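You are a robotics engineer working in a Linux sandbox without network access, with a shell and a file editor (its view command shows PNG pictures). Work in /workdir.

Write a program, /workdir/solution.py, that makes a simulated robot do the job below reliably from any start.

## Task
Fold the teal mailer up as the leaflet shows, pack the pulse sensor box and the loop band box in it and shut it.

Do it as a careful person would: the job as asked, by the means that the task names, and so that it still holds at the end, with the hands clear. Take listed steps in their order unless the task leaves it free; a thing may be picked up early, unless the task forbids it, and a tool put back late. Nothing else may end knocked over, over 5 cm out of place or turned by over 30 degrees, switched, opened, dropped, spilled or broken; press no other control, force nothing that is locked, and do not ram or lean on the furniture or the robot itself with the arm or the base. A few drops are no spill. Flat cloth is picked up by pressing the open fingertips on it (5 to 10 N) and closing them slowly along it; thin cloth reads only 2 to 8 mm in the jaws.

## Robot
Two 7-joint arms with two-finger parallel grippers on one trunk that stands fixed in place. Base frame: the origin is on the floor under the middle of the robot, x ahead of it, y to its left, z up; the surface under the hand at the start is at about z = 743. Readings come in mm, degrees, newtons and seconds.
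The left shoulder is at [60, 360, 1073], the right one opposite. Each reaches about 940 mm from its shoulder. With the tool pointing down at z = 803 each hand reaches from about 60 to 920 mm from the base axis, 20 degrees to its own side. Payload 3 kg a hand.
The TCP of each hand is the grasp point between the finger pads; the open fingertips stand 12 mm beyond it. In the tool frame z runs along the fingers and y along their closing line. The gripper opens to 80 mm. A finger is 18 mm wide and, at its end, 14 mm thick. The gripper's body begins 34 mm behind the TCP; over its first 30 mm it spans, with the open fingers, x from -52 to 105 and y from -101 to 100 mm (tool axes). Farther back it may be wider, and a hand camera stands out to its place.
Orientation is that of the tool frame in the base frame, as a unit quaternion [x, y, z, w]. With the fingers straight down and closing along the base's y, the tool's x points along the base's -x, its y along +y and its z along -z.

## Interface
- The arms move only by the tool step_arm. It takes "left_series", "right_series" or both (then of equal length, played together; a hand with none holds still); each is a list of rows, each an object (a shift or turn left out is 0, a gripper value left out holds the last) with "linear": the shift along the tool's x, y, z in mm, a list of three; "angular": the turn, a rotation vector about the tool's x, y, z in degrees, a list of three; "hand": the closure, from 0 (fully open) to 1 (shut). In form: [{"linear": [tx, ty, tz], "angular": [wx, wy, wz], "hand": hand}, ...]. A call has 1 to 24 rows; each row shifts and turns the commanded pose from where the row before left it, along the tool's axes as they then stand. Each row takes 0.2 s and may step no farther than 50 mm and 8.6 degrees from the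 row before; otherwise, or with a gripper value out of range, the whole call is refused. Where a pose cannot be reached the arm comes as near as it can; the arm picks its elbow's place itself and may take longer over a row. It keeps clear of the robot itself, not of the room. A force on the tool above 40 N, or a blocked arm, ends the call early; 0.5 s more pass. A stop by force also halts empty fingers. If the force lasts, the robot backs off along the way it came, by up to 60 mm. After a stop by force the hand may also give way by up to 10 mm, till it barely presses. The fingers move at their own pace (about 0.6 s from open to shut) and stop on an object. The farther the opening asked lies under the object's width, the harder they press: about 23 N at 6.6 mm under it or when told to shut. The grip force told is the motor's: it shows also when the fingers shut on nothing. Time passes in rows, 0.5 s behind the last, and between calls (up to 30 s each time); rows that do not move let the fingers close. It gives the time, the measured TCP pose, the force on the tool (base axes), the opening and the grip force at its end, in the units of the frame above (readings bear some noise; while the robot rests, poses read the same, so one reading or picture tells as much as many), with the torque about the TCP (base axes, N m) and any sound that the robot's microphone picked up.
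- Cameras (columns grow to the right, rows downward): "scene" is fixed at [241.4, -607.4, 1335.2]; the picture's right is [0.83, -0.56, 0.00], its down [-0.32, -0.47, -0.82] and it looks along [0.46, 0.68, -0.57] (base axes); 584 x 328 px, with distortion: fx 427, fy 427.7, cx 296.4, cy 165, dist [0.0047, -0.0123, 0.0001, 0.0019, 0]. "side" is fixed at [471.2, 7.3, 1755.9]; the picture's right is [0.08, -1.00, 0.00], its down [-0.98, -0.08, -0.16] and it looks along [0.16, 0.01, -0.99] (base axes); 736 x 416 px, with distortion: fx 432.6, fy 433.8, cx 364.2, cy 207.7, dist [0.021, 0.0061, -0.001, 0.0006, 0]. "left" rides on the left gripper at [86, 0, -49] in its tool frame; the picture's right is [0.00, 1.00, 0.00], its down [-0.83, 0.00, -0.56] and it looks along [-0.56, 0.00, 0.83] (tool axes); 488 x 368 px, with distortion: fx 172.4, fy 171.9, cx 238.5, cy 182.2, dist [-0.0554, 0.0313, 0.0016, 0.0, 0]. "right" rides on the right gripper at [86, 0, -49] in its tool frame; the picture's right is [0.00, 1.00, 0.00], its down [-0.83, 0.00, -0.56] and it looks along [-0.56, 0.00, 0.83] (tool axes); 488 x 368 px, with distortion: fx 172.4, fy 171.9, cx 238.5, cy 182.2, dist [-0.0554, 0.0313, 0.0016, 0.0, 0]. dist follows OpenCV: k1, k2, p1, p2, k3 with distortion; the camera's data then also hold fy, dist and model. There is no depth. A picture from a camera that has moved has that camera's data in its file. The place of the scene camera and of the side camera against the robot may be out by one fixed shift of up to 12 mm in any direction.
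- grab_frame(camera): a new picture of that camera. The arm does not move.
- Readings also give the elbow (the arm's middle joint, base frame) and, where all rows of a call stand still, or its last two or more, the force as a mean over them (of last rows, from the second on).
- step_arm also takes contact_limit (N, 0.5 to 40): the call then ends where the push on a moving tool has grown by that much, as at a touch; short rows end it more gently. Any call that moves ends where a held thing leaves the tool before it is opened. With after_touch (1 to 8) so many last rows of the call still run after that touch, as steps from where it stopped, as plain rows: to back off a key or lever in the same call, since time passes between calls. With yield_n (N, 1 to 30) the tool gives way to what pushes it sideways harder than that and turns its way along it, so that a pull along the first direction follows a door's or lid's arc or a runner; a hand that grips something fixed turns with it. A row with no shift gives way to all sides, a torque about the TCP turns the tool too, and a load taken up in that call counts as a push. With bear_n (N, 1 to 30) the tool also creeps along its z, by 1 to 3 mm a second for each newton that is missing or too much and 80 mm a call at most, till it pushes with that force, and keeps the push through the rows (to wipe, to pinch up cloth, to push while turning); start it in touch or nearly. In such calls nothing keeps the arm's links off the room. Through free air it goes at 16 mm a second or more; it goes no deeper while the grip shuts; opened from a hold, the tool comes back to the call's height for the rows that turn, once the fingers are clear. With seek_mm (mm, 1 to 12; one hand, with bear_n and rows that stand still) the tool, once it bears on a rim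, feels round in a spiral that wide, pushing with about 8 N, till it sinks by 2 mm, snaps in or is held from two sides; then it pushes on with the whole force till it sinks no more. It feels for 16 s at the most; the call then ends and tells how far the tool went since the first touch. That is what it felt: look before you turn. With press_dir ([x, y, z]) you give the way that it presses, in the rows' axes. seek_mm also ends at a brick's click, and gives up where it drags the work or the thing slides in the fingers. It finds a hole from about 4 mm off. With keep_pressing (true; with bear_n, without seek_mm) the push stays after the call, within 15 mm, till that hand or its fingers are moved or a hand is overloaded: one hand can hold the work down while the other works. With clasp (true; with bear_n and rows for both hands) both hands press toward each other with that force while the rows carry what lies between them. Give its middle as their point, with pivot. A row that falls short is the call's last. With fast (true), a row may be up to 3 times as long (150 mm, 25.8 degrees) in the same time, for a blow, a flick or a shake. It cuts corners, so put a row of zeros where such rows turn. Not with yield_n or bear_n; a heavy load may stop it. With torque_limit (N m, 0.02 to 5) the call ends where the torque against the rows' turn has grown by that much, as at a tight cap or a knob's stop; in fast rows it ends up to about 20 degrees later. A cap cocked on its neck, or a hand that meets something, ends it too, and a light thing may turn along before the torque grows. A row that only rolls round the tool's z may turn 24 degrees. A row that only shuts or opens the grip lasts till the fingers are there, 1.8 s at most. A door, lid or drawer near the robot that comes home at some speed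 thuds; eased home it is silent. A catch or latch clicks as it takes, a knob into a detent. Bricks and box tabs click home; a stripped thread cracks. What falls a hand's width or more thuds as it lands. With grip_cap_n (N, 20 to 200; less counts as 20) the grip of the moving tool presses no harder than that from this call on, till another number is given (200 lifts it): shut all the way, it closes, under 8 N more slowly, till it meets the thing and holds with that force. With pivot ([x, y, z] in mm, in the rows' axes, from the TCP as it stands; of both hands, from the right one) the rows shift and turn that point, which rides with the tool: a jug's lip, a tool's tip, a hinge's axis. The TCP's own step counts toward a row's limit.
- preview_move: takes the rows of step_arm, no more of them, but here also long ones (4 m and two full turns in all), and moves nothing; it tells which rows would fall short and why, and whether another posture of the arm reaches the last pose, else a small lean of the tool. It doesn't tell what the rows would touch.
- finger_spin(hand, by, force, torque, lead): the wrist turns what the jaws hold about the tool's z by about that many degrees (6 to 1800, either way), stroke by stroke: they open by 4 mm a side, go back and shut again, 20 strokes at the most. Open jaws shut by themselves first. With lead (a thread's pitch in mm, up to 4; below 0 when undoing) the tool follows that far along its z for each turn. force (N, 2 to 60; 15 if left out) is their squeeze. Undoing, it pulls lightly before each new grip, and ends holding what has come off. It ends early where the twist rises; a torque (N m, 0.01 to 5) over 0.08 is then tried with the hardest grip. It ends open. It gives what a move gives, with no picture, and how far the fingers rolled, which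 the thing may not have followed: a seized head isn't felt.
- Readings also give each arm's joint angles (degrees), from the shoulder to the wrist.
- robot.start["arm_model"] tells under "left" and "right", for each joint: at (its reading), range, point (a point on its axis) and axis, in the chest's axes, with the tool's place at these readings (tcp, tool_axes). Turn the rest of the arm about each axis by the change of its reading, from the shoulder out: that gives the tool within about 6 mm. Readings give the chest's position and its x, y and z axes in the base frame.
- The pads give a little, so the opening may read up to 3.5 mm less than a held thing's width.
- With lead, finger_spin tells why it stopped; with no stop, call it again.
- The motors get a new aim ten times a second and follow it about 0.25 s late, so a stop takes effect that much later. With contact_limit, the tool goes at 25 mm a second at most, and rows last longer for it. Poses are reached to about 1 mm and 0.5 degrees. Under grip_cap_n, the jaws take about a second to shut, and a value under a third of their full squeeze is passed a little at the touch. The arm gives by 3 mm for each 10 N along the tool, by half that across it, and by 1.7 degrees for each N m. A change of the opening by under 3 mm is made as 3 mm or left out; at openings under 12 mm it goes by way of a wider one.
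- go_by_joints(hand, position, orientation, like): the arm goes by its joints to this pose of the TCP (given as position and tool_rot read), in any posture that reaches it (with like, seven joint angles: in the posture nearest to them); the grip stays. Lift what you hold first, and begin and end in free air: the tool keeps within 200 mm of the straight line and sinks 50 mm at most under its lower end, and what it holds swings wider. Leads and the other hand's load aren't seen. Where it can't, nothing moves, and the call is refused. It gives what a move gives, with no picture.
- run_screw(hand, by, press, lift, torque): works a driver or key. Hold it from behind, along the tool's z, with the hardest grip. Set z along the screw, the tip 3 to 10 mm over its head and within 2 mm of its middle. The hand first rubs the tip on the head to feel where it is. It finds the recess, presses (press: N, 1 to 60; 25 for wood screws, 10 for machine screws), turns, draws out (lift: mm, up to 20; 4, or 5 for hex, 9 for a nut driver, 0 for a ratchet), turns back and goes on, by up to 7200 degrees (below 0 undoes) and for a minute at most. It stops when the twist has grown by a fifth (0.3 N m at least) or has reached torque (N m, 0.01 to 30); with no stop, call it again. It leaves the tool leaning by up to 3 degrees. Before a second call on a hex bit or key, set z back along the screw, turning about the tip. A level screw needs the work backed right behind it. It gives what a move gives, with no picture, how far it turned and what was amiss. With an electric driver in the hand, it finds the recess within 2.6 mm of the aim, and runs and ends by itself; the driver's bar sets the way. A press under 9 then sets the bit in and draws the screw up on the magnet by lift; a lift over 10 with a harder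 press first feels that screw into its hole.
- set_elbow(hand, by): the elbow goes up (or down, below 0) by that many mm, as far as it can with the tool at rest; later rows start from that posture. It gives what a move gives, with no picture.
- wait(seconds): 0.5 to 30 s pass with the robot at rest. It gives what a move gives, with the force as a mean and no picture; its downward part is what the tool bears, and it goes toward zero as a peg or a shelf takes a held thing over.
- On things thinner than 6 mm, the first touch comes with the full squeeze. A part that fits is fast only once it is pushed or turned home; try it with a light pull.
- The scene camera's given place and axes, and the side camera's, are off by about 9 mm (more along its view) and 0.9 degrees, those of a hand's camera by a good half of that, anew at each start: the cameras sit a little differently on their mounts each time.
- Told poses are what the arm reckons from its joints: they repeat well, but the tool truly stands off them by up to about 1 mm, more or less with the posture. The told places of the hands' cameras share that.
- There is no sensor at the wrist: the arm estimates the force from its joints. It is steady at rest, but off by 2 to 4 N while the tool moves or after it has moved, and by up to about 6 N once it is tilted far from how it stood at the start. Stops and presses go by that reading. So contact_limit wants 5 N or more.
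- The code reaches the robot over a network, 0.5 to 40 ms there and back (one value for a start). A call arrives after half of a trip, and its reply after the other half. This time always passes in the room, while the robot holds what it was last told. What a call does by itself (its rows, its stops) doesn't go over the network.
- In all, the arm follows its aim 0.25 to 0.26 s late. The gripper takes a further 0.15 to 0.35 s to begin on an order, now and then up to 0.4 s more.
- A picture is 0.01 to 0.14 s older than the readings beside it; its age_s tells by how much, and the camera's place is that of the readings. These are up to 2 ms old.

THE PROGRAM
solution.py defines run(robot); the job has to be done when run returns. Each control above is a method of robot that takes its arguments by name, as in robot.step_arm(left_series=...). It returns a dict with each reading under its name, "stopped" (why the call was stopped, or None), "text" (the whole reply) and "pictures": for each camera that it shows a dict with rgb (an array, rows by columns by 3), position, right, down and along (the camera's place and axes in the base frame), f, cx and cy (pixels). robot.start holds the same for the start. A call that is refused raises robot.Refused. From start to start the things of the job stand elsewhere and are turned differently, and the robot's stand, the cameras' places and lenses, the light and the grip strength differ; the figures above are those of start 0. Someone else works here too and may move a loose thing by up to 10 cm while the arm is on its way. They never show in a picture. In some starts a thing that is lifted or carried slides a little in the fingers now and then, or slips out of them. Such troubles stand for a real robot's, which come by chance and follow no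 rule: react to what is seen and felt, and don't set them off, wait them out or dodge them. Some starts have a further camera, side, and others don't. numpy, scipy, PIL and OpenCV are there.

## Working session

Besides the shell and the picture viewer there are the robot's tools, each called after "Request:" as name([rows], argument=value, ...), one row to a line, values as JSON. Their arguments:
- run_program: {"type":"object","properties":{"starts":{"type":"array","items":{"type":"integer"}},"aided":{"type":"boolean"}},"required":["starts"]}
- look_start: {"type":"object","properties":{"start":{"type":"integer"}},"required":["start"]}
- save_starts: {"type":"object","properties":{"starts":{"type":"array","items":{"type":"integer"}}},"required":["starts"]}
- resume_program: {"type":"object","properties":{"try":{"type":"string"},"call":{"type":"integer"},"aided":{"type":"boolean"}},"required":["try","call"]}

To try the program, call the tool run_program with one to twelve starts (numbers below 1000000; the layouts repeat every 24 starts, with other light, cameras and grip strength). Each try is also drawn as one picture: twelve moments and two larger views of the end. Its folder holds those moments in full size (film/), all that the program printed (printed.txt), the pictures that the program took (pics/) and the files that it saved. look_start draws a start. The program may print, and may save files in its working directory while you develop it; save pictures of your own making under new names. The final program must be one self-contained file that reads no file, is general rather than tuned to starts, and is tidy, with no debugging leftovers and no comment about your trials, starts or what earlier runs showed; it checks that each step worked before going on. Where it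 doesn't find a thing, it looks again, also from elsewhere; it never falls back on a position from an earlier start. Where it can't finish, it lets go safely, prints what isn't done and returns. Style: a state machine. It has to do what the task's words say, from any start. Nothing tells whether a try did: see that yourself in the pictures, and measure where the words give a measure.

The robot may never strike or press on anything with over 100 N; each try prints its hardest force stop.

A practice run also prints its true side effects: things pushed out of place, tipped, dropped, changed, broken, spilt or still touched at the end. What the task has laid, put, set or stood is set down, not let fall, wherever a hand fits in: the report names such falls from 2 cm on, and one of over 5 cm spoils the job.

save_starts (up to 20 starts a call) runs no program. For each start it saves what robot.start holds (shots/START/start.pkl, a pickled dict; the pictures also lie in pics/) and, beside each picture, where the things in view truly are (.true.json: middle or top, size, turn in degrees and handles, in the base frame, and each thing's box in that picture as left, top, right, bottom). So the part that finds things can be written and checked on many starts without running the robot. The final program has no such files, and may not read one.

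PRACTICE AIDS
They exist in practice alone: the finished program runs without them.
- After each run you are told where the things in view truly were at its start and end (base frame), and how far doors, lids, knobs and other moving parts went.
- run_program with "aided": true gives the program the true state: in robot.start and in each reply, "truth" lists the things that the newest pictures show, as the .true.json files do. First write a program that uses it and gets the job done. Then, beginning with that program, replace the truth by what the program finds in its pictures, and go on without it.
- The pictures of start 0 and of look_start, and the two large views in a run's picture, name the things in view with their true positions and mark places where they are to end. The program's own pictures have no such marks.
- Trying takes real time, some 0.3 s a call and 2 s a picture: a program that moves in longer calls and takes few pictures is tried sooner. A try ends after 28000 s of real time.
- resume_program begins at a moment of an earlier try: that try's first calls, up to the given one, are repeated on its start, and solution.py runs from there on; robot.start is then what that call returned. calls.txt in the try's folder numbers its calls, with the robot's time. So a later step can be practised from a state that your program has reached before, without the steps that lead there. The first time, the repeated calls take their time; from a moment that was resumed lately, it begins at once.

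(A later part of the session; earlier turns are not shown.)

Request:
run_program(starts=[118,119,120,121,122,123,124,125,126,127,128,129])

```text
start 118: the program ran to its end; ended at 866 s after 374 calls; force stops 0; side effects: none; picture: runs/073_start118/film.png
truly, at the start (base frame, mm): teal mailer middle [619.0, 18.0, 748.0], turned -61.0 degrees; pulse sensor box middle [666.0, 285.0, 755.0], turned 117.0 degrees; teal mailer inside top [622.0, 20.0, 749.0], turned -61.0 degrees; loop band box middle [585.0, -399.0, 755.0], turned 117.0 degrees; teal mailer right front ear middle [603.0, -128.0, 748.0], turned to -0.0 degrees (shut 90.0, open 0.0); teal mailer left back ear middle [635.0, 165.0, 748.0], turned to 0.0 degrees (shut 90.0, open 0.0); teal mailer left inner wall middle [523.0, 189.0, 748.0], turned to 0.0 degrees (shut 90.0, open 0.0); teal mailer left lid wing middle [716.0, 199.0, 748.0], turned to 0.0 degrees (shut 90.0, open 0.0); teal mailer left wall top middle [539.0, 160.0, 748.0], turned to 0.0 degrees (shut 90.0, open 0.0); teal mailer left outer wall middle [556.0, 131.0, 748.0], turned to -0.0 degrees (shut 90.0, open 0.0); teal mailer front wall middle [543.0, -24.0, 748.0], turned to 0.0 degrees (shut 90.0, open 0.0); teal mailer right outer wall middle [682.0, -94.0, 748.0], turned to -0.0 degrees (shut 90.0, open 0.0); teal mailer right wall top middle [699.0, -124.0, 748.0], turned to 0.0 degrees (shut 90.0, open 0.0); teal mailer right inner wall middle [715.0, -153.0, 748.0], turned to 0.0 degrees (shut 90.0, open 0.0); teal mailer left front ear middle [485.0, 81.0, 748.0], turned to -0.0 degrees (shut 90.0, open 0.0); teal mailer back wall middle [695.0, 61.0, 748.0], turned to -0.0 degrees (shut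 90.0, open 0.0)
truly, at the end (base frame, mm): teal mailer middle [565.0, -74.0, 748.0], turned -96.0 degrees; pulse sensor box middle [575.0, -40.0, 758.0], turned 174.0 degrees; teal mailer inside top [569.0, -75.0, 749.0], turned -96.0 degrees; loop band box middle [566.0, -111.0, 758.0], turned 173.0 degrees; teal mailer right wall top middle [555.0, -169.0, 809.0], turned to 87.6 degrees (shut 90.0, open 0.0); teal mailer right front ear middle [523.0, -165.0, 777.0], turned to 89.5 degrees (shut 90.0, open 0.0); teal mailer left front ear middle [545.0, 24.0, 777.0], turned to 89.5 degrees (shut 90.0, open 0.0); teal mailer left wall top middle [576.0, 20.0, 809.0], turned to 88.1 degrees (shut 90.0, open 0.0); teal mailer right outer wall middle [554.0, -172.0, 779.0], turned to 89.5 degrees (shut 90.0, open 0.0); teal mailer right inner wall middle [555.0, -165.0, 779.0], turned to 91.7 degrees (shut 90.0, open 0.0); teal mailer right lid wing middle [557.0, -156.0, 785.0], turned to 103.1 degrees (shut 90.0, open 0.0); teal mailer left outer wall middle [577.0, 24.0, 779.0], turned to 89.5 degrees (shut 90.0, open 0.0); teal mailer left inner wall middle [576.0, 16.0, 779.0], turned to 91.2 degrees (shut 90.0, open 0.0); teal mailer right back ear middle [586.0, -172.0, 777.0], turned to 89.5 degrees (shut 90.0, open 0.0); teal mailer left lid wing middle [576.0, 7.0, 785.0], turned to 101.9 degrees (shut 90.0, open 0.0); teal mailer left back ear middle [607.0, 17.0, 777.0], turned to 89.5 degrees (shut 90.0, open 0.0)
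truly, parts that move: teal mailer right front ear turns from 90 (shut) to 0 (open) degrees: -0 at the start, -41.7 to 142.1 on the way, 89.5 at the end; teal mailer left back ear turns from 90 (shut) to 0 (open) degrees: 0 at the start, -39.5 to 139.6 on the way, 89.5 at the end; teal mailer left inner wall turns from 90 (shut) to 0 (open) degrees: 0 at the start, 0 to 105.4 on the way, 91.2 at the end; teal mailer left lid wing turns from 90 (shut) to 0 (open) degrees: 0 at the start, 0 to 170.6 on the way, 101.9 at the end; teal mailer left wall top turns from 90 (shut) to 0 (open) degrees: 0 at the start, -0.2 to 91 on the way, 88.1 at the end; teal mailer left outer wall turns from 90 (shut) to 0 (open) degrees: -0 at the start, -2.2 to 90.4 on the way, 89.5 at the end; teal mailer front wall turns from 90 (shut) to 0 (open) degrees: 0 at the start, -3.7 to 151.6 on the way, 89.3 at the end; teal mailer right outer wall turns from 90 (shut) to 0 (open) degrees: -0 at the start, -2.3 to 90.4 on the way, 89.5 at the end
The mailer is folded, packed and shut.

start 119: the program ran to its end; ended at 862 s after 364 calls; force stops 0; side effects: none; picture: runs/073_start119/film.png
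truly, at the start (base frame, mm): teal mailer middle [631.0, 111.0, 751.0], turned -48.0 degrees; pulse sensor box middle [722.0, 504.0, 758.0], turned -132.0 degrees; teal mailer inside top [634.0, 114.0, 752.0], turned -48.0 degrees; loop band box middle [712.0, -241.0, 758.0], turned 19.0 degrees; teal mailer right front ear middle [649.0, -35.0, 751.0], turned to -0.0 degrees (shut 90.0, open 0.0); teal mailer front wall middle [567.0, 53.0, 751.0], turned to 0.0 degrees (shut 90.0, open 0.0); teal mailer right outer wall middle [718.0, 16.0, 751.0], turned to -0.0 degrees (shut 90.0, open 0.0); teal mailer left front ear middle [487.0, 142.0, 751.0], turned to -0.0 degrees (shut 90.0, open 0.0); teal mailer right wall top middle [741.0, -9.0, 751.0], turned to 0.0 degrees (shut 90.0, open 0.0); teal mailer left inner wall middle [499.0, 256.0, 751.0], turned to 0.0 degrees (shut 90.0, open 0.0); teal mailer left back ear middle [614.0, 258.0, 751.0], turned to 0.0 degrees (shut 90.0, open 0.0); teal mailer right inner wall middle [763.0, -33.0, 751.0], turned to 0.0 degrees (shut 90.0, open 0.0); teal mailer left lid wing middle [685.0, 309.0, 751.0], turned to 0.0 degrees (shut 90.0, open 0.0); teal mailer left wall top middle [521.0, 232.0, 751.0], turned to 0.0 degrees (shut 90.0, open 0.0); teal mailer left outer wall middle [544.0, 207.0, 751.0], turned to -0.0 degrees (shut 90.0, open 0.0); teal mailer right back ear middle [775.0, 81.0, 751.0], turned to 0.0 degrees (shut 90.0, open 0.0)
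truly, at the end (base frame, mm): teal mailer middle [539.0, -38.0, 751.0], turned -90.0 degrees; pulse sensor box middle [545.0, -3.0, 761.0], turned 180.0 degrees; loop band box middle [546.0, -74.0, 761.0], turned 0.0 degrees; teal mailer right wall top middle [539.0, -133.0, 812.0], turned to 90.1 degrees (shut 90.0, open 0.0); teal mailer left wall top middle [540.0, 57.0, 812.0], turned to 88.8 degrees (shut 90.0, open 0.0); teal mailer left front ear middle [508.0, 57.0, 780.0], turned to 89.5 degrees (shut 90.0, open 0.0); teal mailer right outer wall middle [539.0, -136.0, 782.0], turned to 89.5 degrees (shut 90.0, open 0.0); teal mailer left outer wall middle [540.0, 61.0, 782.0], turned to 89.5 degrees (shut 90.0, open 0.0); teal mailer right inner wall middle [539.0, -129.0, 782.0], turned to 89.3 degrees (shut 90.0, open 0.0); teal mailer left inner wall middle [540.0, 53.0, 782.0], turned to 90.5 degrees (shut 90.0, open 0.0); teal mailer right lid wing middle [540.0, -120.0, 787.0], turned to 101.6 degrees (shut 90.0, open 0.0); teal mailer left lid wing middle [541.0, 44.0, 788.0], turned to 101.9 degrees (shut 90.0, open 0.0); teal mailer right back ear middle [570.0, -133.0, 780.0], turned to 89.5 degrees (shut 90.0, open 0.0); teal mailer left back ear middle [571.0, 57.0, 780.0], turned to 89.5 degrees (shut 90.0, open 0.0); teal mailer front wall middle [483.0, -38.0, 781.0], turned to 89.4 degrees (shut 90.0, open 0.0); teal mailer tuck flap middle [486.0, -38.0, 780.0], turned to 88.1 degrees (shut 90.0, open 0.0)
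truly, parts that move: teal mailer right front ear turns from 90 (shut) to 0 (open) degrees: -0 at the start, -47.2 to 143.3 on the way, 89.5 at the end; teal mailer front wall turns from 90 (shut) to 0 (open) degrees: 0 at the start, -5.5 to 153 on the way, 89.4 at the end; teal mailer right outer wall turns from 90 (shut) to 0 (open) degrees: -0 at the start, -2.4 to 90.4 on the way, 89.5 at the end; teal mailer left front ear turns from 90 (shut) to 0 (open) degrees: -0 at the start, -47.2 to 144.4 on the way, 89.5 at the end; teal mailer right wall top turns from 90 (shut) to 0 (open) degrees: 0 at the start, -0.1 to 91.2 on the way, 90.1 at the end; teal mailer left inner wall turns from 90 (shut) to 0 (open) degrees: 0 at the start, 0 to 105.7 on the way, 90.5 at the end; teal mailer left back ear turns from 90 (shut) to 0 (open) degrees: 0 at the start, -43.3 to 143.3 on the way, 89.5 at the end; teal mailer right inner wall turns from 90 (shut) to 0 (open) degrees: 0 at the start, 0 to 101.8 on the way, 89.3 at the end
The mailer is folded, packed and shut.

start 120: the program ran to its end; ended at 827 s after 348 calls; force stops 0; side effects: none; picture: runs/073_start120/film.png
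truly, at the start (base frame, mm): teal mailer middle [568.0, 10.0, 739.0], turned -70.0 degrees; pulse sensor box middle [747.0, 370.0, 747.0], turned -172.0 degrees; teal mailer inside top [572.0, 12.0, 741.0], turned -70.0 degrees; loop band box middle [621.0, -292.0, 746.0], turned -76.0 degrees; teal mailer left inner wall middle [502.0, 195.0, 739.0], turned to 0.0 degrees (shut 90.0, open 0.0); teal mailer left wall top middle [514.0, 164.0, 739.0], turned to 0.0 degrees (shut 90.0, open 0.0); teal mailer left outer wall middle [525.0, 132.0, 739.0], turned to -0.0 degrees (shut 90.0, open 0.0); teal mailer left back ear middle [609.0, 152.0, 739.0], turned to 0.0 degrees (shut 90.0, open 0.0); teal mailer left front ear middle [447.0, 95.0, 739.0], turned to -0.0 degrees (shut 90.0, open 0.0); teal mailer left lid wing middle [695.0, 171.0, 739.0], turned to 0.0 degrees (shut 90.0, open 0.0); teal mailer back wall middle [650.0, 40.0, 739.0], turned to -0.0 degrees (shut 90.0, open 0.0); teal mailer front wall middle [486.0, -18.0, 739.0], turned to 0.0 degrees (shut 90.0, open 0.0); teal mailer right front ear middle [527.0, -131.0, 739.0], turned to -0.0 degrees (shut 90.0, open 0.0); teal mailer right inner wall middle [633.0, -174.0, 739.0], turned to 0.0 degrees (shut 90.0, open 0.0); teal mailer right wall top middle [622.0, -143.0, 739.0], turned to 0.0 degrees (shut 90.0, open 0.0); teal mailer lid middle [731.0, 68.0, 739.0], turned to -0.0 degrees (shut 90.0, open 0.0)
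truly, at the end (base frame, mm): teal mailer middle [534.0, -72.0, 739.0], turned -90.0 degrees; pulse sensor box middle [540.0, -36.0, 750.0], turned -179.0 degrees; teal mailer inside top [538.0, -72.0, 741.0], turned -90.0 degrees; teal mailer right wall top middle [535.0, -167.0, 801.0], turned to 89.1 degrees (shut 90.0, open 0.0); teal mailer left wall top middle [534.0, 23.0, 801.0], turned to 88.4 degrees (shut 90.0, open 0.0); teal mailer right front ear middle [503.0, -167.0, 769.0], turned to 89.5 degrees (shut 90.0, open 0.0); teal mailer left front ear middle [502.0, 23.0, 769.0], turned to 89.5 degrees (shut 90.0, open 0.0); teal mailer right outer wall middle [535.0, -171.0, 770.0], turned to 89.5 degrees (shut 90.0, open 0.0); teal mailer left outer wall middle [534.0, 26.0, 770.0], turned to 89.5 degrees (shut 90.0, open 0.0); teal mailer right inner wall middle [535.0, -163.0, 771.0], turned to 90.2 degrees (shut 90.0, open 0.0); teal mailer left inner wall middle [534.0, 19.0, 771.0], turned to 91.0 degrees (shut 90.0, open 0.0); teal mailer right lid wing middle [536.0, -154.0, 776.0], turned to 102.3 degrees (shut 90.0, open 0.0); teal mailer left lid wing middle [535.0, 11.0, 776.0], turned to 101.1 degrees (shut 90.0, open 0.0); teal mailer right back ear middle [566.0, -167.0, 768.0], turned to 89.5 degrees (shut 90.0, open 0.0); teal mailer left back ear middle [565.0, 23.0, 768.0], turned to 89.5 degrees (shut 90.0, open 0.0); teal mailer front wall middle [477.0, -72.0, 770.0], turned to 89.3 degrees (shut 90.0, open 0.0)
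truly, parts that move: teal mailer left inner wall turns from 90 (shut) to 0 (open) degrees: 0 at the start, 0 to 106.2 on the way, 91 at the end; teal mailer left wall top turns from 90 (shut) to 0 (open) degrees: 0 at the start, -0.2 to 92.3 on the way, 88.4 at the end; teal mailer left outer wall turns from 90 (shut) to 0 (open) degrees: -0 at the start, -2.4 to 90.4 on the way, 89.5 at the end; teal mailer left back ear turns from 90 (shut) to 0 (open) degrees: 0 at the start, -44.9 to 141 on the way, 89.5 at the end; teal mailer left front ear turns from 90 (shut) to 0 (open) degrees: -0 at the start, -49.3 to 142.4 on the way, 89.5 at the end; teal mailer left lid wing turns from 90 (shut) to 0 (open) degrees: 0 at the start, 0 to 169.8 on the way, 101.1 at the end; teal mailer back wall turns from 90 (shut) to 0 (open) degrees: -0 at the start, -0.9 to 152.1 on the way, 90.9 at the end; teal mailer front wall turns from 90 (shut) to 0 (open) degrees: 0 at the start, -3.8 to 153.6 on the way, 89.3 at the end
The mailer is folded, packed and shut.

start 121: the program ran to its end; ended at 885 s after 377 calls; force stops 0; side effects: none; picture: runs/073_start121/film.png
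truly, at the start (base frame, mm): teal mailer middle [687.0, -41.0, 740.0], turned 126.0 degrees; pulse sensor box middle [689.0, 348.0, 748.0], turned 80.0 degrees; teal mailer inside top [684.0, -43.0, 742.0], turned 126.0 degrees; loop band box middle [747.0, -370.0, 747.0], turned 163.0 degrees; teal mailer left lid wing middle [611.0, -231.0, 740.0], turned to 0.0 degrees (shut 90.0, open 0.0); teal mailer left back ear middle [688.0, -188.0, 740.0], turned to 0.0 degrees (shut 90.0, open 0.0); teal mailer lid middle [547.0, -142.0, 740.0], turned to -0.0 degrees (shut 90.0, open 0.0); teal mailer back wall middle [616.0, -92.0, 740.0], turned to -0.0 degrees (shut 90.0, open 0.0); teal mailer left outer wall middle [763.0, -145.0, 740.0], turned to -0.0 degrees (shut 90.0, open 0.0); teal mailer left wall top middle [783.0, -172.0, 740.0], turned to 0.0 degrees (shut 90.0, open 0.0); teal mailer right inner wall middle [571.0, 118.0, 740.0], turned to 0.0 degrees (shut 90.0, open 0.0); teal mailer left inner wall middle [802.0, -199.0, 740.0], turned to 0.0 degrees (shut 90.0, open 0.0); teal mailer tuck flap middle [481.0, -191.0, 740.0], turned to -0.0 degrees (shut 90.0, open 0.0); teal mailer right front ear middle [685.0, 107.0, 740.0], turned to -0.0 degrees (shut 90.0, open 0.0); teal mailer right wall top middle [591.0, 91.0, 740.0], turned to 0.0 degrees (shut 90.0, open 0.0); teal mailer right outer wall middle [611.0, 63.0, 740.0], turned to -0.0 degrees (shut 90.0, open 0.0)
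truly, at the end (base frame, mm): teal mailer middle [615.0, -69.0, 740.0], turned -93.0 degrees; pulse sensor box middle [621.0, -34.0, 751.0], turned -3.0 degrees; teal mailer inside top [619.0, -70.0, 742.0], turned -93.0 degrees; loop band box middle [617.0, -103.0, 750.0], turned 177.0 degrees; teal mailer right wall top middle [610.0, -165.0, 801.0], turned to 89.1 degrees (shut 90.0, open 0.0); teal mailer right front ear middle [579.0, -163.0, 770.0], turned to 89.5 degrees (shut 90.0, open 0.0); teal mailer left wall top middle [620.0, 26.0, 801.0], turned to 87.8 degrees (shut 90.0, open 0.0); teal mailer left front ear middle [588.0, 27.0, 770.0], turned to 89.5 degrees (shut 90.0, open 0.0); teal mailer right outer wall middle [610.0, -168.0, 771.0], turned to 89.5 degrees (shut 90.0, open 0.0); teal mailer right inner wall middle [611.0, -161.0, 771.0], turned to 90.3 degrees (shut 90.0, open 0.0); teal mailer left outer wall middle [620.0, 29.0, 771.0], turned to 89.5 degrees (shut 90.0, open 0.0); teal mailer right lid wing middle [612.0, -152.0, 777.0], turned to 101.4 degrees (shut 90.0, open 0.0); teal mailer left inner wall middle [620.0, 22.0, 771.0], turned to 91.5 degrees (shut 90.0, open 0.0); teal mailer left lid wing middle [620.0, 13.0, 777.0], turned to 101.5 degrees (shut 90.0, open 0.0); teal mailer right back ear middle [641.0, -166.0, 769.0], turned to 89.5 degrees (shut 90.0, open 0.0); teal mailer left back ear middle [651.0, 24.0, 769.0], turned to 89.5 degrees (shut 90.0, open 0.0)
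truly, parts that move: teal mailer left lid wing turns from 90 (shut) to 0 (open) degrees: 0 at the start, 0 to 169.4 on the way, 101.5 at the end; teal mailer left back ear turns from 90 (shut) to 0 (open) degrees: 0 at the start, -43.6 to 140.6 on the way, 89.5 at the end; teal mailer lid turns from 90 (shut) to 0 (open) degrees: -0 at the start, -2.1 to 91.4 on the way, 91.4 at the end; teal mailer back wall turns from 90 (shut) to 0 (open) degrees: -0 at the start, -1.7 to 151.8 on the way, 91 at the end; teal mailer left outer wall turns from 90 (shut) to 0 (open) degrees: -0 at the start, -2.3 to 90.4 on the way, 89.5 at the end; teal mailer left wall top turns from 90 (shut) to 0 (open) degrees: 0 at the start, -0.2 to 91.7 on the way, 87.8 at the end; teal mailer right inner wall turns from 90 (shut) to 0 (open) degrees: 0 at the start, 0 to 94.4 on the way, 90.3 at the end; teal mailer left inner wall turns from 90 (shut) to 0 (open) degrees: 0 at the start, 0 to 107 on the way, 91.5 at the end
The mailer is folded, packed and shut.

start 122: the program ran to its end; ended at 894 s after 398 calls; force stops 0; side effects: none; picture: runs/073_start122/film.png
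truly, at the start (base frame, mm): teal mailer middle [672.0, 129.0, 749.0], turned -40.0 degrees; pulse sensor box middle [625.0, 399.0, 757.0], turned -140.0 degrees; teal mailer inside top [675.0, 132.0, 751.0], turned -40.0 degrees; loop band box middle [626.0, -236.0, 756.0], turned 19.0 degrees; teal mailer right front ear middle [708.0, -14.0, 749.0], turned to -0.0 degrees (shut 90.0, open 0.0); teal mailer front wall middle [616.0, 63.0, 749.0], turned to 0.0 degrees (shut 90.0, open 0.0); teal mailer right wall top middle [796.0, 23.0, 749.0], turned to 0.0 degrees (shut 90.0, open 0.0); teal mailer right outer wall middle [771.0, 45.0, 749.0], turned to -0.0 degrees (shut 90.0, open 0.0); teal mailer right inner wall middle [822.0, 2.0, 749.0], turned to 0.0 degrees (shut 90.0, open 0.0); teal mailer left front ear middle [525.0, 141.0, 749.0], turned to -0.0 degrees (shut 90.0, open 0.0); teal mailer right back ear middle [819.0, 116.0, 749.0], turned to 0.0 degrees (shut 90.0, open 0.0); teal mailer back wall middle [729.0, 195.0, 749.0], turned to -0.0 degrees (shut 90.0, open 0.0); teal mailer left outer wall middle [574.0, 213.0, 749.0], turned to -0.0 degrees (shut 90.0, open 0.0); teal mailer left wall top middle [548.0, 234.0, 749.0], turned to 0.0 degrees (shut 90.0, open 0.0)
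truly, at the end (base frame, mm): teal mailer middle [564.0, -9.0, 749.0], turned -86.0 degrees; pulse sensor box middle [568.0, 26.0, 760.0], turned -176.0 degrees; teal mailer inside top [568.0, -9.0, 751.0], turned -86.0 degrees; loop band box middle [571.0, -44.0, 759.0], turned 3.0 degrees; teal mailer left wall top middle [558.0, 86.0, 810.0], turned to 87.8 degrees (shut 90.0, open 0.0); teal mailer left front ear middle [526.0, 84.0, 779.0], turned to 89.5 degrees (shut 90.0, open 0.0); teal mailer right wall top middle [570.0, -104.0, 810.0], turned to 87.2 degrees (shut 90.0, open 0.0); teal mailer right front ear middle [538.0, -106.0, 779.0], turned to 89.5 degrees (shut 90.0, open 0.0); teal mailer left outer wall middle [558.0, 89.0, 780.0], turned to 89.5 degrees (shut 90.0, open 0.0); teal mailer left inner wall middle [558.0, 82.0, 780.0], turned to 91.5 degrees (shut 90.0, open 0.0); teal mailer right outer wall middle [570.0, -108.0, 780.0], turned to 89.6 degrees (shut 90.0, open 0.0); teal mailer left lid wing middle [560.0, 73.0, 786.0], turned to 102.6 degrees (shut 90.0, open 0.0); teal mailer right inner wall middle [570.0, -101.0, 780.0], turned to 92.1 degrees (shut 90.0, open 0.0); teal mailer right lid wing middle [570.0, -91.0, 786.0], turned to 103.3 degrees (shut 90.0, open 0.0); teal mailer left back ear middle [589.0, 88.0, 778.0], turned to 89.5 degrees (shut 90.0, open 0.0); teal mailer right back ear middle [601.0, -102.0, 778.0], turned to 89.5 degrees (shut 90.0, open 0.0)
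truly, parts that move: teal mailer right front ear turns from 90 (shut) to 0 (open) degrees: -0 at the start, -38 to 142.8 on the way, 89.5 at the end; teal mailer front wall turns from 90 (shut) to 0 (open) degrees: 0 at the start, -3.2 to 150.7 on the way, 89.3 at the end; teal mailer right wall top turns from 90 (shut) to 0 (open) degrees: 0 at the start, -0.1 to 89.3 on the way, 87.2 at the end; teal mailer right outer wall turns from 90 (shut) to 0 (open) degrees: -0 at the start, -2.1 to 90.4 on the way, 89.6 at the end; teal mailer right inner wall turns from 90 (shut) to 0 (open) degrees: 0 at the start, 0 to 111.3 on the way, 92.1 at the end; teal mailer left front ear turns from 90 (shut) to 0 (open) degrees: -0 at the start, -38 to 142.9 on the way, 89.5 at the end; teal mailer right back ear turns from 90 (shut) to 0 (open) degrees: 0 at the start, -42.4 to 141.2 on the way, 89.5 at the end; teal mailer back wall turns from 90 (shut) to 0 (open) degrees: -0 at the start, -0.3 to 151.5 on the way, 90.9 at the end
Trouble with packing the boxes: the pulse sensor box is not in the hand
The mailer is folded, packed and shut.

start 123: the program ran to its end; ended at 844 s after 358 calls; force stops 0; side effects: none; picture: runs/073_start123/film.png
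truly, at the start (base frame, mm): teal mailer middle [576.0, 42.0, 741.0], turned -98.0 degrees; pulse sensor box middle [731.0, 322.0, 749.0], turned -10.0 degrees; teal mailer inside top [580.0, 42.0, 743.0], turned -98.0 degrees; loop band box middle [712.0, -381.0, 748.0], turned -140.0 degrees; teal mailer right inner wall middle [548.0, -152.0, 741.0], turned to 0.0 degrees (shut 90.0, open 0.0); teal mailer right wall top middle [553.0, -119.0, 741.0], turned to 0.0 degrees (shut 90.0, open 0.0); teal mailer right outer wall middle [558.0, -85.0, 741.0], turned to -0.0 degrees (shut 90.0, open 0.0); teal mailer right back ear middle [644.0, -89.0, 741.0], turned to 0.0 degrees (shut 90.0, open 0.0); teal mailer right front ear middle [474.0, -64.0, 741.0], turned to -0.0 degrees (shut 90.0, open 0.0); teal mailer left inner wall middle [605.0, 237.0, 741.0], turned to 0.0 degrees (shut 90.0, open 0.0); teal mailer right lid wing middle [732.0, -91.0, 741.0], turned to 0.0 degrees (shut 90.0, open 0.0); teal mailer left wall top middle [600.0, 204.0, 741.0], turned to 0.0 degrees (shut 90.0, open 0.0); teal mailer left outer wall middle [595.0, 170.0, 741.0], turned to -0.0 degrees (shut 90.0, open 0.0); teal mailer left front ear middle [509.0, 174.0, 741.0], turned to -0.0 degrees (shut 90.0, open 0.0); teal mailer left back ear middle [679.0, 149.0, 741.0], turned to 0.0 degrees (shut 90.0, open 0.0); teal mailer back wall middle [663.0, 30.0, 741.0], turned to -0.0 degrees (shut 90.0, open 0.0)
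truly, at the end (base frame, mm): teal mailer middle [548.0, -64.0, 741.0], turned -84.0 degrees; pulse sensor box middle [549.0, -29.0, 752.0], turned 6.0 degrees; teal mailer inside top [552.0, -63.0, 743.0], turned -84.0 degrees; loop band box middle [557.0, -99.0, 751.0], turned -173.0 degrees; teal mailer left wall top middle [538.0, 31.0, 803.0], turned to 88.4 degrees (shut 90.0, open 0.0); teal mailer left front ear middle [506.0, 27.0, 771.0], turned to 89.5 degrees (shut 90.0, open 0.0); teal mailer right front ear middle [527.0, -162.0, 771.0], turned to 89.5 degrees (shut 90.0, open 0.0); teal mailer right wall top middle [559.0, -158.0, 802.0], turned to 89.5 degrees (shut 90.0, open 0.0); teal mailer left outer wall middle [537.0, 34.0, 772.0], turned to 89.5 degrees (shut 90.0, open 0.0); teal mailer left inner wall middle [538.0, 27.0, 773.0], turned to 90.9 degrees (shut 90.0, open 0.0); teal mailer left lid wing middle [540.0, 18.0, 778.0], turned to 101.8 degrees (shut 90.0, open 0.0); teal mailer right outer wall middle [559.0, -162.0, 772.0], turned to 89.5 degrees (shut 90.0, open 0.0); teal mailer right inner wall middle [558.0, -155.0, 772.0], turned to 89.8 degrees (shut 90.0, open 0.0); teal mailer right lid wing middle [558.0, -146.0, 778.0], turned to 101.8 degrees (shut 90.0, open 0.0); teal mailer left back ear middle [569.0, 34.0, 770.0], turned to 89.5 degrees (shut 90.0, open 0.0); teal mailer right back ear middle [589.0, -155.0, 770.0], turned to 89.5 degrees (shut 90.0, open 0.0)
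truly, parts that move: teal mailer right inner wall turns from 90 (shut) to 0 (open) degrees: 0 at the start, 0 to 109.1 on the way, 89.8 at the end; teal mailer right wall top turns from 90 (shut) to 0 (open) degrees: 0 at the start, -0.2 to 90.7 on the way, 89.5 at the end; teal mailer right outer wall turns from 90 (shut) to 0 (open) degrees: -0 at the start, -2.1 to 90.4 on the way, 89.5 at the end; teal mailer right back ear turns from 90 (shut) to 0 (open) degrees: 0 at the start, -47 to 144.6 on the way, 89.5 at the end; teal mailer right front ear turns from 90 (shut) to 0 (open) degrees: -0 at the start, -51.5 to 145.1 on the way, 89.5 at the end; teal mailer left inner wall turns from 90 (shut) to 0 (open) degrees: 0 at the start, 0 to 106.2 on the way, 90.9 at the end; teal mailer right lid wing turns from 90 (shut) to 0 (open) degrees: 0 at the start, 0 to 170.2 on the way, 101.8 at the end; teal mailer left wall top turns from 90 (shut) to 0 (open) degrees: 0 at the start, -0.2 to 91.5 on the way, 88.4 at the end
The mailer is folded, packed and shut.

start 124: the program ran to its end; ended at 883 s after 382 calls; force stops 0; side effects: none; picture: runs/073_start124/film.png
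truly, at the start (base frame, mm): teal mailer middle [632.0, 12.0, 743.0], turned -169.0 degrees; pulse sensor box middle [602.0, 292.0, 751.0], turned 21.0 degrees; teal mailer inside top [633.0, 8.0, 745.0], turned -169.0 degrees; loop band box middle [477.0, -303.0, 750.0], turned 57.0 degrees; teal mailer tuck flap middle [682.0, -237.0, 743.0], turned to -0.0 degrees (shut 90.0, open 0.0); teal mailer lid middle [666.0, -157.0, 743.0], turned to -0.0 degrees (shut 90.0, open 0.0); teal mailer right lid wing middle [559.0, -179.0, 743.0], turned to 0.0 degrees (shut 90.0, open 0.0); teal mailer left lid wing middle [773.0, -136.0, 743.0], turned to 0.0 degrees (shut 90.0, open 0.0); teal mailer back wall middle [649.0, -73.0, 743.0], turned to -0.0 degrees (shut 90.0, open 0.0); teal mailer right back ear middle [531.0, -95.0, 743.0], turned to 0.0 degrees (shut 90.0, open 0.0); teal mailer front wall middle [615.0, 97.0, 743.0], turned to 0.0 degrees (shut 90.0, open 0.0); teal mailer left front ear middle [733.0, 120.0, 743.0], turned to -0.0 degrees (shut 90.0, open 0.0); teal mailer left back ear middle [767.0, -49.0, 743.0], turned to 0.0 degrees (shut 90.0, open 0.0); teal mailer right outer wall middle [506.0, -13.0, 743.0], turned to -0.0 degrees (shut 90.0, open 0.0); teal mailer right front ear middle [498.0, 73.0, 743.0], turned to -0.0 degrees (shut 90.0, open 0.0); teal mailer right wall top middle [473.0, -20.0, 743.0], turned to -0.0 degrees (shut 90.0, open 0.0)
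truly, at the end (base frame, mm): teal mailer middle [523.0, -74.0, 743.0], turned -98.0 degrees; pulse sensor box middle [532.0, -41.0, 754.0], turned -7.0 degrees; teal mailer inside top [527.0, -75.0, 745.0], turned -98.0 degrees; loop band box middle [523.0, -109.0, 753.0], turned -7.0 degrees; teal mailer right wall top middle [510.0, -169.0, 804.0], turned to 88.8 degrees (shut 90.0, open 0.0); teal mailer right front ear middle [478.0, -164.0, 773.0], turned to 89.5 degrees (shut 90.0, open 0.0); teal mailer left front ear middle [504.0, 24.0, 773.0], turned to 89.5 degrees (shut 90.0, open 0.0); teal mailer right outer wall middle [509.0, -172.0, 774.0], turned to 89.5 degrees (shut 90.0, open 0.0); teal mailer left wall top middle [536.0, 20.0, 804.0], turned to 88.3 degrees (shut 90.0, open 0.0); teal mailer right inner wall middle [510.0, -165.0, 774.0], turned to 90.5 degrees (shut 90.0, open 0.0); teal mailer right lid wing middle [512.0, -156.0, 780.0], turned to 102.2 degrees (shut 90.0, open 0.0); teal mailer left outer wall middle [536.0, 23.0, 774.0], turned to 89.5 degrees (shut 90.0, open 0.0); teal mailer right back ear middle [540.0, -173.0, 772.0], turned to 89.5 degrees (shut 90.0, open 0.0); teal mailer left inner wall middle [535.0, 16.0, 775.0], turned to 91.0 degrees (shut 90.0, open 0.0); teal mailer left lid wing middle [535.0, 7.0, 780.0], turned to 102.0 degrees (shut 90.0, open 0.0); teal mailer left back ear middle [566.0, 16.0, 772.0], turned to 89.5 degrees (shut 90.0, open 0.0)
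truly, parts that move: teal mailer tuck flap turns from 90 (shut) to 0 (open) degrees: -0 at the start, -0 to 109.4 on the way, 88.1 at the end; teal mailer lid turns from 90 (shut) to 0 (open) degrees: -0 at the start, -1.5 to 91.5 on the way, 91.5 at the end; teal mailer right lid wing turns from 90 (shut) to 0 (open) degrees: 0 at the start, 0 to 170.4 on the way, 102.2 at the end; teal mailer left lid wing turns from 90 (shut) to 0 (open) degrees: 0 at the start, 0 to 169.9 on the way, 102 at the end; teal mailer back wall turns from 90 (shut) to 0 (open) degrees: -0 at the start, -1 to 151 on the way, 90.9 at the end; teal mailer right back ear turns from 90 (shut) to 0 (open) degrees: 0 at the start, -40.7 to 140.9 on the way, 89.5 at the end; teal mailer front wall turns from 90 (shut) to 0 (open) degrees: 0 at the start, -3.9 to 153.7 on the way, 89.3 at the end; teal mailer left front ear turns from 90 (shut) to 0 (open) degrees: -0 at the start, -49.6 to 143.1 on the way, 89.5 at the end
The mailer is folded, packed and shut.

start 125: the program ran to its end; ended at 868 s after 379 calls; force stops 0; side effects: none; picture: runs/073_start125/film.png
truly, at the start (base frame, mm): teal mailer middle [583.0, 68.0, 749.0], turned -68.0 degrees; pulse sensor box middle [666.0, 312.0, 756.0], turned -150.0 degrees; teal mailer inside top [586.0, 70.0, 750.0], turned -68.0 degrees; loop band box middle [699.0, -267.0, 756.0], turned 103.0 degrees; teal mailer right inner wall middle [658.0, -113.0, 749.0], turned to 0.0 degrees (shut 90.0, open 0.0); teal mailer left back ear middle [616.0, 212.0, 749.0], turned to 0.0 degrees (shut 90.0, open 0.0); teal mailer left lid wing middle [701.0, 235.0, 749.0], turned to 0.0 degrees (shut 90.0, open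 0.0); teal mailer right wall top middle [645.0, -82.0, 749.0], turned to 0.0 degrees (shut 90.0, open 0.0); teal mailer left inner wall middle [508.0, 249.0, 749.0], turned to 0.0 degrees (shut 90.0, open 0.0); teal mailer left wall top middle [520.0, 219.0, 749.0], turned to 0.0 degrees (shut 90.0, open 0.0); teal mailer right outer wall middle [632.0, -51.0, 749.0], turned to -0.0 degrees (shut 90.0, open 0.0); teal mailer left outer wall middle [533.0, 187.0, 749.0], turned to -0.0 degrees (shut 90.0, open 0.0); teal mailer right front ear middle [549.0, -75.0, 749.0], turned to -0.0 degrees (shut 90.0, open 0.0); teal mailer right back ear middle [708.0, -10.0, 749.0], turned to 0.0 degrees (shut 90.0, open 0.0); teal mailer back wall middle [663.0, 101.0, 749.0], turned to -0.0 degrees (shut 90.0, open 0.0); teal mailer lid middle [742.0, 134.0, 749.0], turned to -0.0 degrees (shut 90.0, open 0.0)
truly, at the end (base frame, mm): teal mailer middle [551.0, -68.0, 749.0], turned -90.0 degrees; pulse sensor box middle [557.0, -33.0, 759.0], turned -179.0 degrees; teal mailer inside top [555.0, -68.0, 750.0], turned -90.0 degrees; teal mailer left wall top middle [550.0, 27.0, 810.0], turned to 87.8 degrees (shut 90.0, open 0.0); teal mailer right wall top middle [552.0, -163.0, 810.0], turned to 88.6 degrees (shut 90.0, open 0.0); teal mailer right front ear middle [520.0, -163.0, 778.0], turned to 89.5 degrees (shut 90.0, open 0.0); teal mailer left front ear middle [518.0, 27.0, 778.0], turned to 89.5 degrees (shut 90.0, open 0.0); teal mailer left outer wall middle [550.0, 30.0, 779.0], turned to 89.6 degrees (shut 90.0, open 0.0); teal mailer right outer wall middle [552.0, -167.0, 779.0], turned to 89.5 degrees (shut 90.0, open 0.0); teal mailer left inner wall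 middle [550.0, 23.0, 780.0], turned to 91.5 degrees (shut 90.0, open 0.0); teal mailer right inner wall middle [552.0, -160.0, 780.0], turned to 90.8 degrees (shut 90.0, open 0.0); teal mailer left lid wing middle [551.0, 15.0, 785.0], turned to 100.7 degrees (shut 90.0, open 0.0); teal mailer right lid wing middle [552.0, -150.0, 785.0], turned to 102.1 degrees (shut 90.0, open 0.0); teal mailer left back ear middle [581.0, 27.0, 777.0], turned to 89.5 degrees (shut 90.0, open 0.0); teal mailer right back ear middle [583.0, -163.0, 777.0], turned to 89.5 degrees (shut 90.0, open 0.0); teal mailer front wall middle [494.0, -69.0, 779.0], turned to 89.3 degrees (shut 90.0, open 0.0)
truly, parts that move: teal mailer right inner wall turns from 90 (shut) to 0 (open) degrees: 0 at the start, 0 to 109.7 on the way, 90.8 at the end; teal mailer left back ear turns from 90 (shut) to 0 (open) degrees: 0 at the start, -48.4 to 141.3 on the way, 89.5 at the end; teal mailer left lid wing turns from 90 (shut) to 0 (open) degrees: 0 at the start, 0 to 169.4 on the way, 100.7 at the end; teal mailer right wall top turns from 90 (shut) to 0 (open) degrees: 0 at the start, -0.2 to 89.8 on the way, 88.6 at the end; teal mailer left inner wall turns from 90 (shut) to 0 (open) degrees: 0 at the start, 0 to 106.6 on the way, 91.5 at the end; teal mailer left wall top turns from 90 (shut) to 0 (open) degrees: 0 at the start, -0.2 to 91.1 on the way, 87.8 at the end; teal mailer right outer wall turns from 90 (shut) to 0 (open) degrees: -0 at the start, -2.6 to 90.4 on the way, 89.5 at the end; teal mailer left outer wall turns from 90 (shut) to 0 (open) degrees: -0 at the start, -2.4 to 90.4 on the way, 89.6 at the end
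The mailer is folded, packed and shut.

start 126: the program ran to its end; ended at 860 s after 410 calls; force stops 3, the hardest at 43 N; side effects: none; picture: runs/073_start126/film.png
truly, at the start (base frame, mm): teal mailer middle [609.0, -23.0, 732.0], turned -121.0 degrees; pulse sensor box middle [713.0, 236.0, 739.0], turned -156.0 degrees; teal mailer inside top [612.0, -25.0, 733.0], turned -121.0 degrees; loop band box middle [668.0, -309.0, 739.0], turned 39.0 degrees; teal mailer right back ear middle [619.0, -170.0, 732.0], turned to 0.0 degrees (shut 90.0, open 0.0); teal mailer right inner wall middle [507.0, -191.0, 732.0], turned to 0.0 degrees (shut 90.0, open 0.0); teal mailer right wall top middle [524.0, -162.0, 732.0], turned to 0.0 degrees (shut 90.0, open 0.0); teal mailer right outer wall middle [541.0, -133.0, 732.0], turned to -0.0 degrees (shut 90.0, open 0.0); teal mailer right lid wing middle [700.0, -207.0, 732.0], turned to 0.0 degrees (shut 90.0, open 0.0); teal mailer left front ear middle [598.0, 124.0, 732.0], turned to -0.0 degrees (shut 90.0, open 0.0); teal mailer right front ear middle [473.0, -81.0, 732.0], turned to -0.0 degrees (shut 90.0, open 0.0); teal mailer back wall middle [683.0, -68.0, 732.0], turned to -0.0 degrees (shut 90.0, open 0.0); teal mailer lid middle [756.0, -113.0, 732.0], turned to -0.0 degrees (shut 90.0, open 0.0); teal mailer left wall top middle [693.0, 116.0, 732.0], turned to 0.0 degrees (shut 90.0, open 0.0); teal mailer left inner wall middle [710.0, 145.0, 732.0], turned to 0.0 degrees (shut 90.0, open 0.0); teal mailer left outer wall middle [676.0, 87.0, 732.0], turned to -0.0 degrees (shut 90.0, open 0.0)
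truly, at the end (base frame, mm): teal mailer middle [526.0, -89.0, 732.0], turned -109.0 degrees; pulse sensor box middle [567.0, 327.0, 739.0], turned -155.0 degrees; teal mailer inside top [530.0, -90.0, 733.0], turned -109.0 degrees; loop band box middle [552.0, -445.0, 739.0], turned 39.0 degrees; teal mailer left lid wing middle [616.0, -4.0, 849.0], turned to -0.3 degrees (shut 90.0, open 0.0); teal mailer tuck flap middle [581.0, -108.0, 930.0], turned to 0.6 degrees (shut 90.0, open 0.0); teal mailer left inner wall middle [564.0, 23.0, 806.0], turned to 77.7 degrees (shut 90.0, open 0.0); teal mailer right lid wing middle [545.0, -211.0, 849.0], turned to 0.0 degrees (shut 90.0, open 0.0); teal mailer lid middle [581.0, -108.0, 848.0], turned to -0.1 degrees (shut 90.0, open 0.0); teal mailer right wall top middle [495.0, -179.0, 793.0], turned to 88.4 degrees (shut 90.0, open 0.0); teal mailer left wall top middle [570.0, 42.0, 783.0], turned to 7.5 degrees (shut 90.0, open 0.0); teal mailer right front ear middle [465.0, -169.0, 761.0], turned to 89.5 degrees (shut 90.0, open 0.0); teal mailer left front ear middle [527.0, 13.0, 761.0], turned to 86.2 degrees (shut 90.0, open 0.0); teal mailer left back ear middle [587.0, -8.0, 761.0], turned to 86.2 degrees (shut 90.0, open 0.0); teal mailer left outer wall middle [564.0, 22.0, 756.0], turned to 51.4 degrees (shut 90.0, open 0.0); teal mailer right inner wall middle [496.0, -176.0, 763.0], turned to 90.9 degrees (shut 90.0, open 0.0)
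truly, parts that move: teal mailer right back ear turns from 90 (shut) to 0 (open) degrees: 0 at the start, -42.2 to 141.5 on the way, 89.5 at the end; teal mailer right inner wall turns from 90 (shut) to 0 (open) degrees: 0 at the start, 0 to 106.3 on the way, 90.9 at the end; teal mailer right wall top turns from 90 (shut) to 0 (open) degrees: 0 at the start, -0.1 to 89.9 on the way, 88.4 at the end; teal mailer right outer wall turns from 90 (shut) to 0 (open) degrees: -0 at the start, -2.1 to 90.4 on the way, 89.5 at the end; teal mailer right lid wing turns from 90 (shut) to 0 (open) degrees: 0 at the start, 0 to 0 on the way, 0 at the end; teal mailer left front ear turns from 90 (shut) to 0 (open) degrees: -0 at the start, -39 to 144.1 on the way, 86.2 at the end; teal mailer right front ear turns from 90 (shut) to 0 (open) degrees: -0 at the start, -39 to 144.3 on the way, 89.5 at the end; teal mailer back wall turns from 90 (shut) to 0 (open) degrees: -0 at the start, -1.8 to 151.4 on the way, 89.2 at the end
Trouble with rolling the sides in: a move ended early: stopped in row 8 (left hand): the force on the tool passed its limit at 42 N (the readings are from after the stop); the commanded pose is now the measured one
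Trouble with rolling the sides in: a move ended early: stopped in row 16 (left hand): the force on the tool passed its limit at 42 N (the readings are from after the stop); the commanded pose is now the measured one
Trouble with rolling the sides in: a move ended early: stopped in row 10 (left hand): the force on the tool passed its limit at 43 N (the readings are from after the stop); the commanded pose is now the measured one
Not done: rolling the sides in; packing the boxes; folding the lid's wings; shutting the lid

start 127: the program ran to its end; ended at 905 s after 394 calls; force stops 1, the hardest at 40 N; side effects: none; picture: runs/073_start127/film.png
truly, at the start (base frame, mm): teal mailer middle [657.0, 140.0, 749.0], turned -40.0 degrees; pulse sensor box middle [625.0, 448.0, 757.0], turned 25.0 degrees; teal mailer inside top [659.0, 144.0, 751.0], turned -40.0 degrees; loop band box middle [651.0, -141.0, 756.0], turned 116.0 degrees; teal mailer left inner wall middle [506.0, 266.0, 749.0], turned to 0.0 degrees (shut 90.0, open 0.0); teal mailer left wall top middle [531.0, 244.0, 749.0], turned to 0.0 degrees (shut 90.0, open 0.0); teal mailer front wall middle [601.0, 74.0, 749.0], turned to 0.0 degrees (shut 90.0, open 0.0); teal mailer left outer wall middle [557.0, 223.0, 749.0], turned to -0.0 degrees (shut 90.0, open 0.0); teal mailer left front ear middle [510.0, 151.0, 749.0], turned to -0.0 degrees (shut 90.0, open 0.0); teal mailer left back ear middle [619.0, 283.0, 749.0], turned to 0.0 degrees (shut 90.0, open 0.0); teal mailer right front ear middle [694.0, -2.0, 749.0], turned to -0.0 degrees (shut 90.0, open 0.0); teal mailer left lid wing middle [683.0, 344.0, 749.0], turned to 0.0 degrees (shut 90.0, open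 0.0); teal mailer back wall middle [712.0, 208.0, 749.0], turned to -0.0 degrees (shut 90.0, open 0.0); teal mailer right outer wall middle [756.0, 58.0, 749.0], turned to -0.0 degrees (shut 90.0, open 0.0); teal mailer right wall top middle [782.0, 37.0, 749.0], turned to 0.0 degrees (shut 90.0, open 0.0); teal mailer lid middle [767.0, 273.0, 749.0], turned to -0.0 degrees (shut 90.0, open 0.0)
truly, at the end (base frame, mm): teal mailer middle [546.0, -36.0, 749.0], turned -88.0 degrees; pulse sensor box middle [549.0, -2.0, 760.0], turned 3.0 degrees; teal mailer inside top [550.0, -36.0, 751.0], turned -88.0 degrees; loop band box middle [553.0, -72.0, 759.0], turned -177.0 degrees; teal mailer left wall top middle [542.0, 59.0, 811.0], turned to 88.2 degrees (shut 90.0, open 0.0); teal mailer right wall top middle [550.0, -131.0, 811.0], turned to 88.0 degrees (shut 90.0, open 0.0); teal mailer left front ear middle [510.0, 57.0, 779.0], turned to 89.5 degrees (shut 90.0, open 0.0); teal mailer right front ear middle [518.0, -133.0, 779.0], turned to 89.5 degrees (shut 90.0, open 0.0); teal mailer left outer wall middle [542.0, 62.0, 780.0], turned to 89.5 degrees (shut 90.0, open 0.0); teal mailer left inner wall middle [542.0, 55.0, 781.0], turned to 91.1 degrees (shut 90.0, open 0.0); teal mailer right outer wall middle [550.0, -135.0, 780.0], turned to 89.5 degrees (shut 90.0, open 0.0); teal mailer left lid wing middle [543.0, 46.0, 786.0], turned to 101.1 degrees (shut 90.0, open 0.0); teal mailer right inner wall middle [550.0, -128.0, 781.0], turned to 91.3 degrees (shut 90.0, open 0.0); teal mailer right lid wing middle [550.0, -119.0, 786.0], turned to 101.5 degrees (shut 90.0, open 0.0); teal mailer left back ear middle [573.0, 60.0, 778.0], turned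 to 89.5 degrees (shut 90.0, open 0.0); teal mailer right back ear middle [581.0, -130.0, 778.0], turned to 89.5 degrees (shut 90.0, open 0.0)
truly, parts that move: teal mailer left inner wall turns from 90 (shut) to 0 (open) degrees: 0 at the start, 0 to 106.1 on the way, 91.1 at the end; teal mailer left wall top turns from 90 (shut) to 0 (open) degrees: 0 at the start, -0.2 to 93.7 on the way, 88.2 at the end; teal mailer front wall turns from 90 (shut) to 0 (open) degrees: 0 at the start, -4.6 to 151.2 on the way, 89.3 at the end; teal mailer left outer wall turns from 90 (shut) to 0 (open) degrees: -0 at the start, -2.1 to 90.4 on the way, 89.5 at the end; teal mailer left front ear turns from 90 (shut) to 0 (open) degrees: -0 at the start, -40.1 to 145.1 on the way, 89.5 at the end; teal mailer left back ear turns from 90 (shut) to 0 (open) degrees: 0 at the start, -40.8 to 141.4 on the way, 89.5 at the end; teal mailer right front ear turns from 90 (shut) to 0 (open) degrees: -0 at the start, -40.1 to 141 on the way, 89.5 at the end; teal mailer left lid wing turns from 90 (shut) to 0 (open) degrees: 0 at the start, 0 to 168.6 on the way, 101.1 at the end
The mailer is folded, packed and shut.

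start 128: the program ran to its end; ended at 857 s after 369 calls; force stops 0; side effects: none; picture: runs/073_start128/film.png
truly, at the start (base frame, mm): teal mailer middle [593.0, 76.0, 739.0], turned -63.0 degrees; pulse sensor box middle [659.0, 379.0, 746.0], turned -84.0 degrees; teal mailer inside top [596.0, 77.0, 740.0], turned -63.0 degrees; loop band box middle [650.0, -317.0, 746.0], turned -118.0 degrees; teal mailer right front ear middle [571.0, -70.0, 739.0], turned to -0.0 degrees (shut 90.0, open 0.0); teal mailer left inner wall middle [504.0, 250.0, 739.0], turned to 0.0 degrees (shut 90.0, open 0.0); teal mailer left wall top middle [519.0, 221.0, 739.0], turned to 0.0 degrees (shut 90.0, open 0.0); teal mailer right inner wall middle [682.0, -99.0, 739.0], turned to 0.0 degrees (shut 90.0, open 0.0); teal mailer right wall top middle [667.0, -70.0, 739.0], turned to 0.0 degrees (shut 90.0, open 0.0); teal mailer left outer wall middle [534.0, 191.0, 739.0], turned to -0.0 degrees (shut 90.0, open 0.0); teal mailer left front ear middle [462.0, 144.0, 739.0], turned to -0.0 degrees (shut 90.0, open 0.0); teal mailer right outer wall middle [651.0, -39.0, 739.0], turned to -0.0 degrees (shut 90.0, open 0.0); teal mailer left back ear middle [615.0, 221.0, 739.0], turned to 0.0 degrees (shut 90.0, open 0.0); teal mailer front wall middle [516.0, 36.0, 739.0], turned to 0.0 degrees (shut 90.0, open 0.0); teal mailer right back ear middle [724.0, 7.0, 739.0], turned to 0.0 degrees (shut 90.0, open 0.0); teal mailer left lid wing middle [698.0, 251.0, 739.0], turned to 0.0 degrees (shut 90.0, open 0.0)
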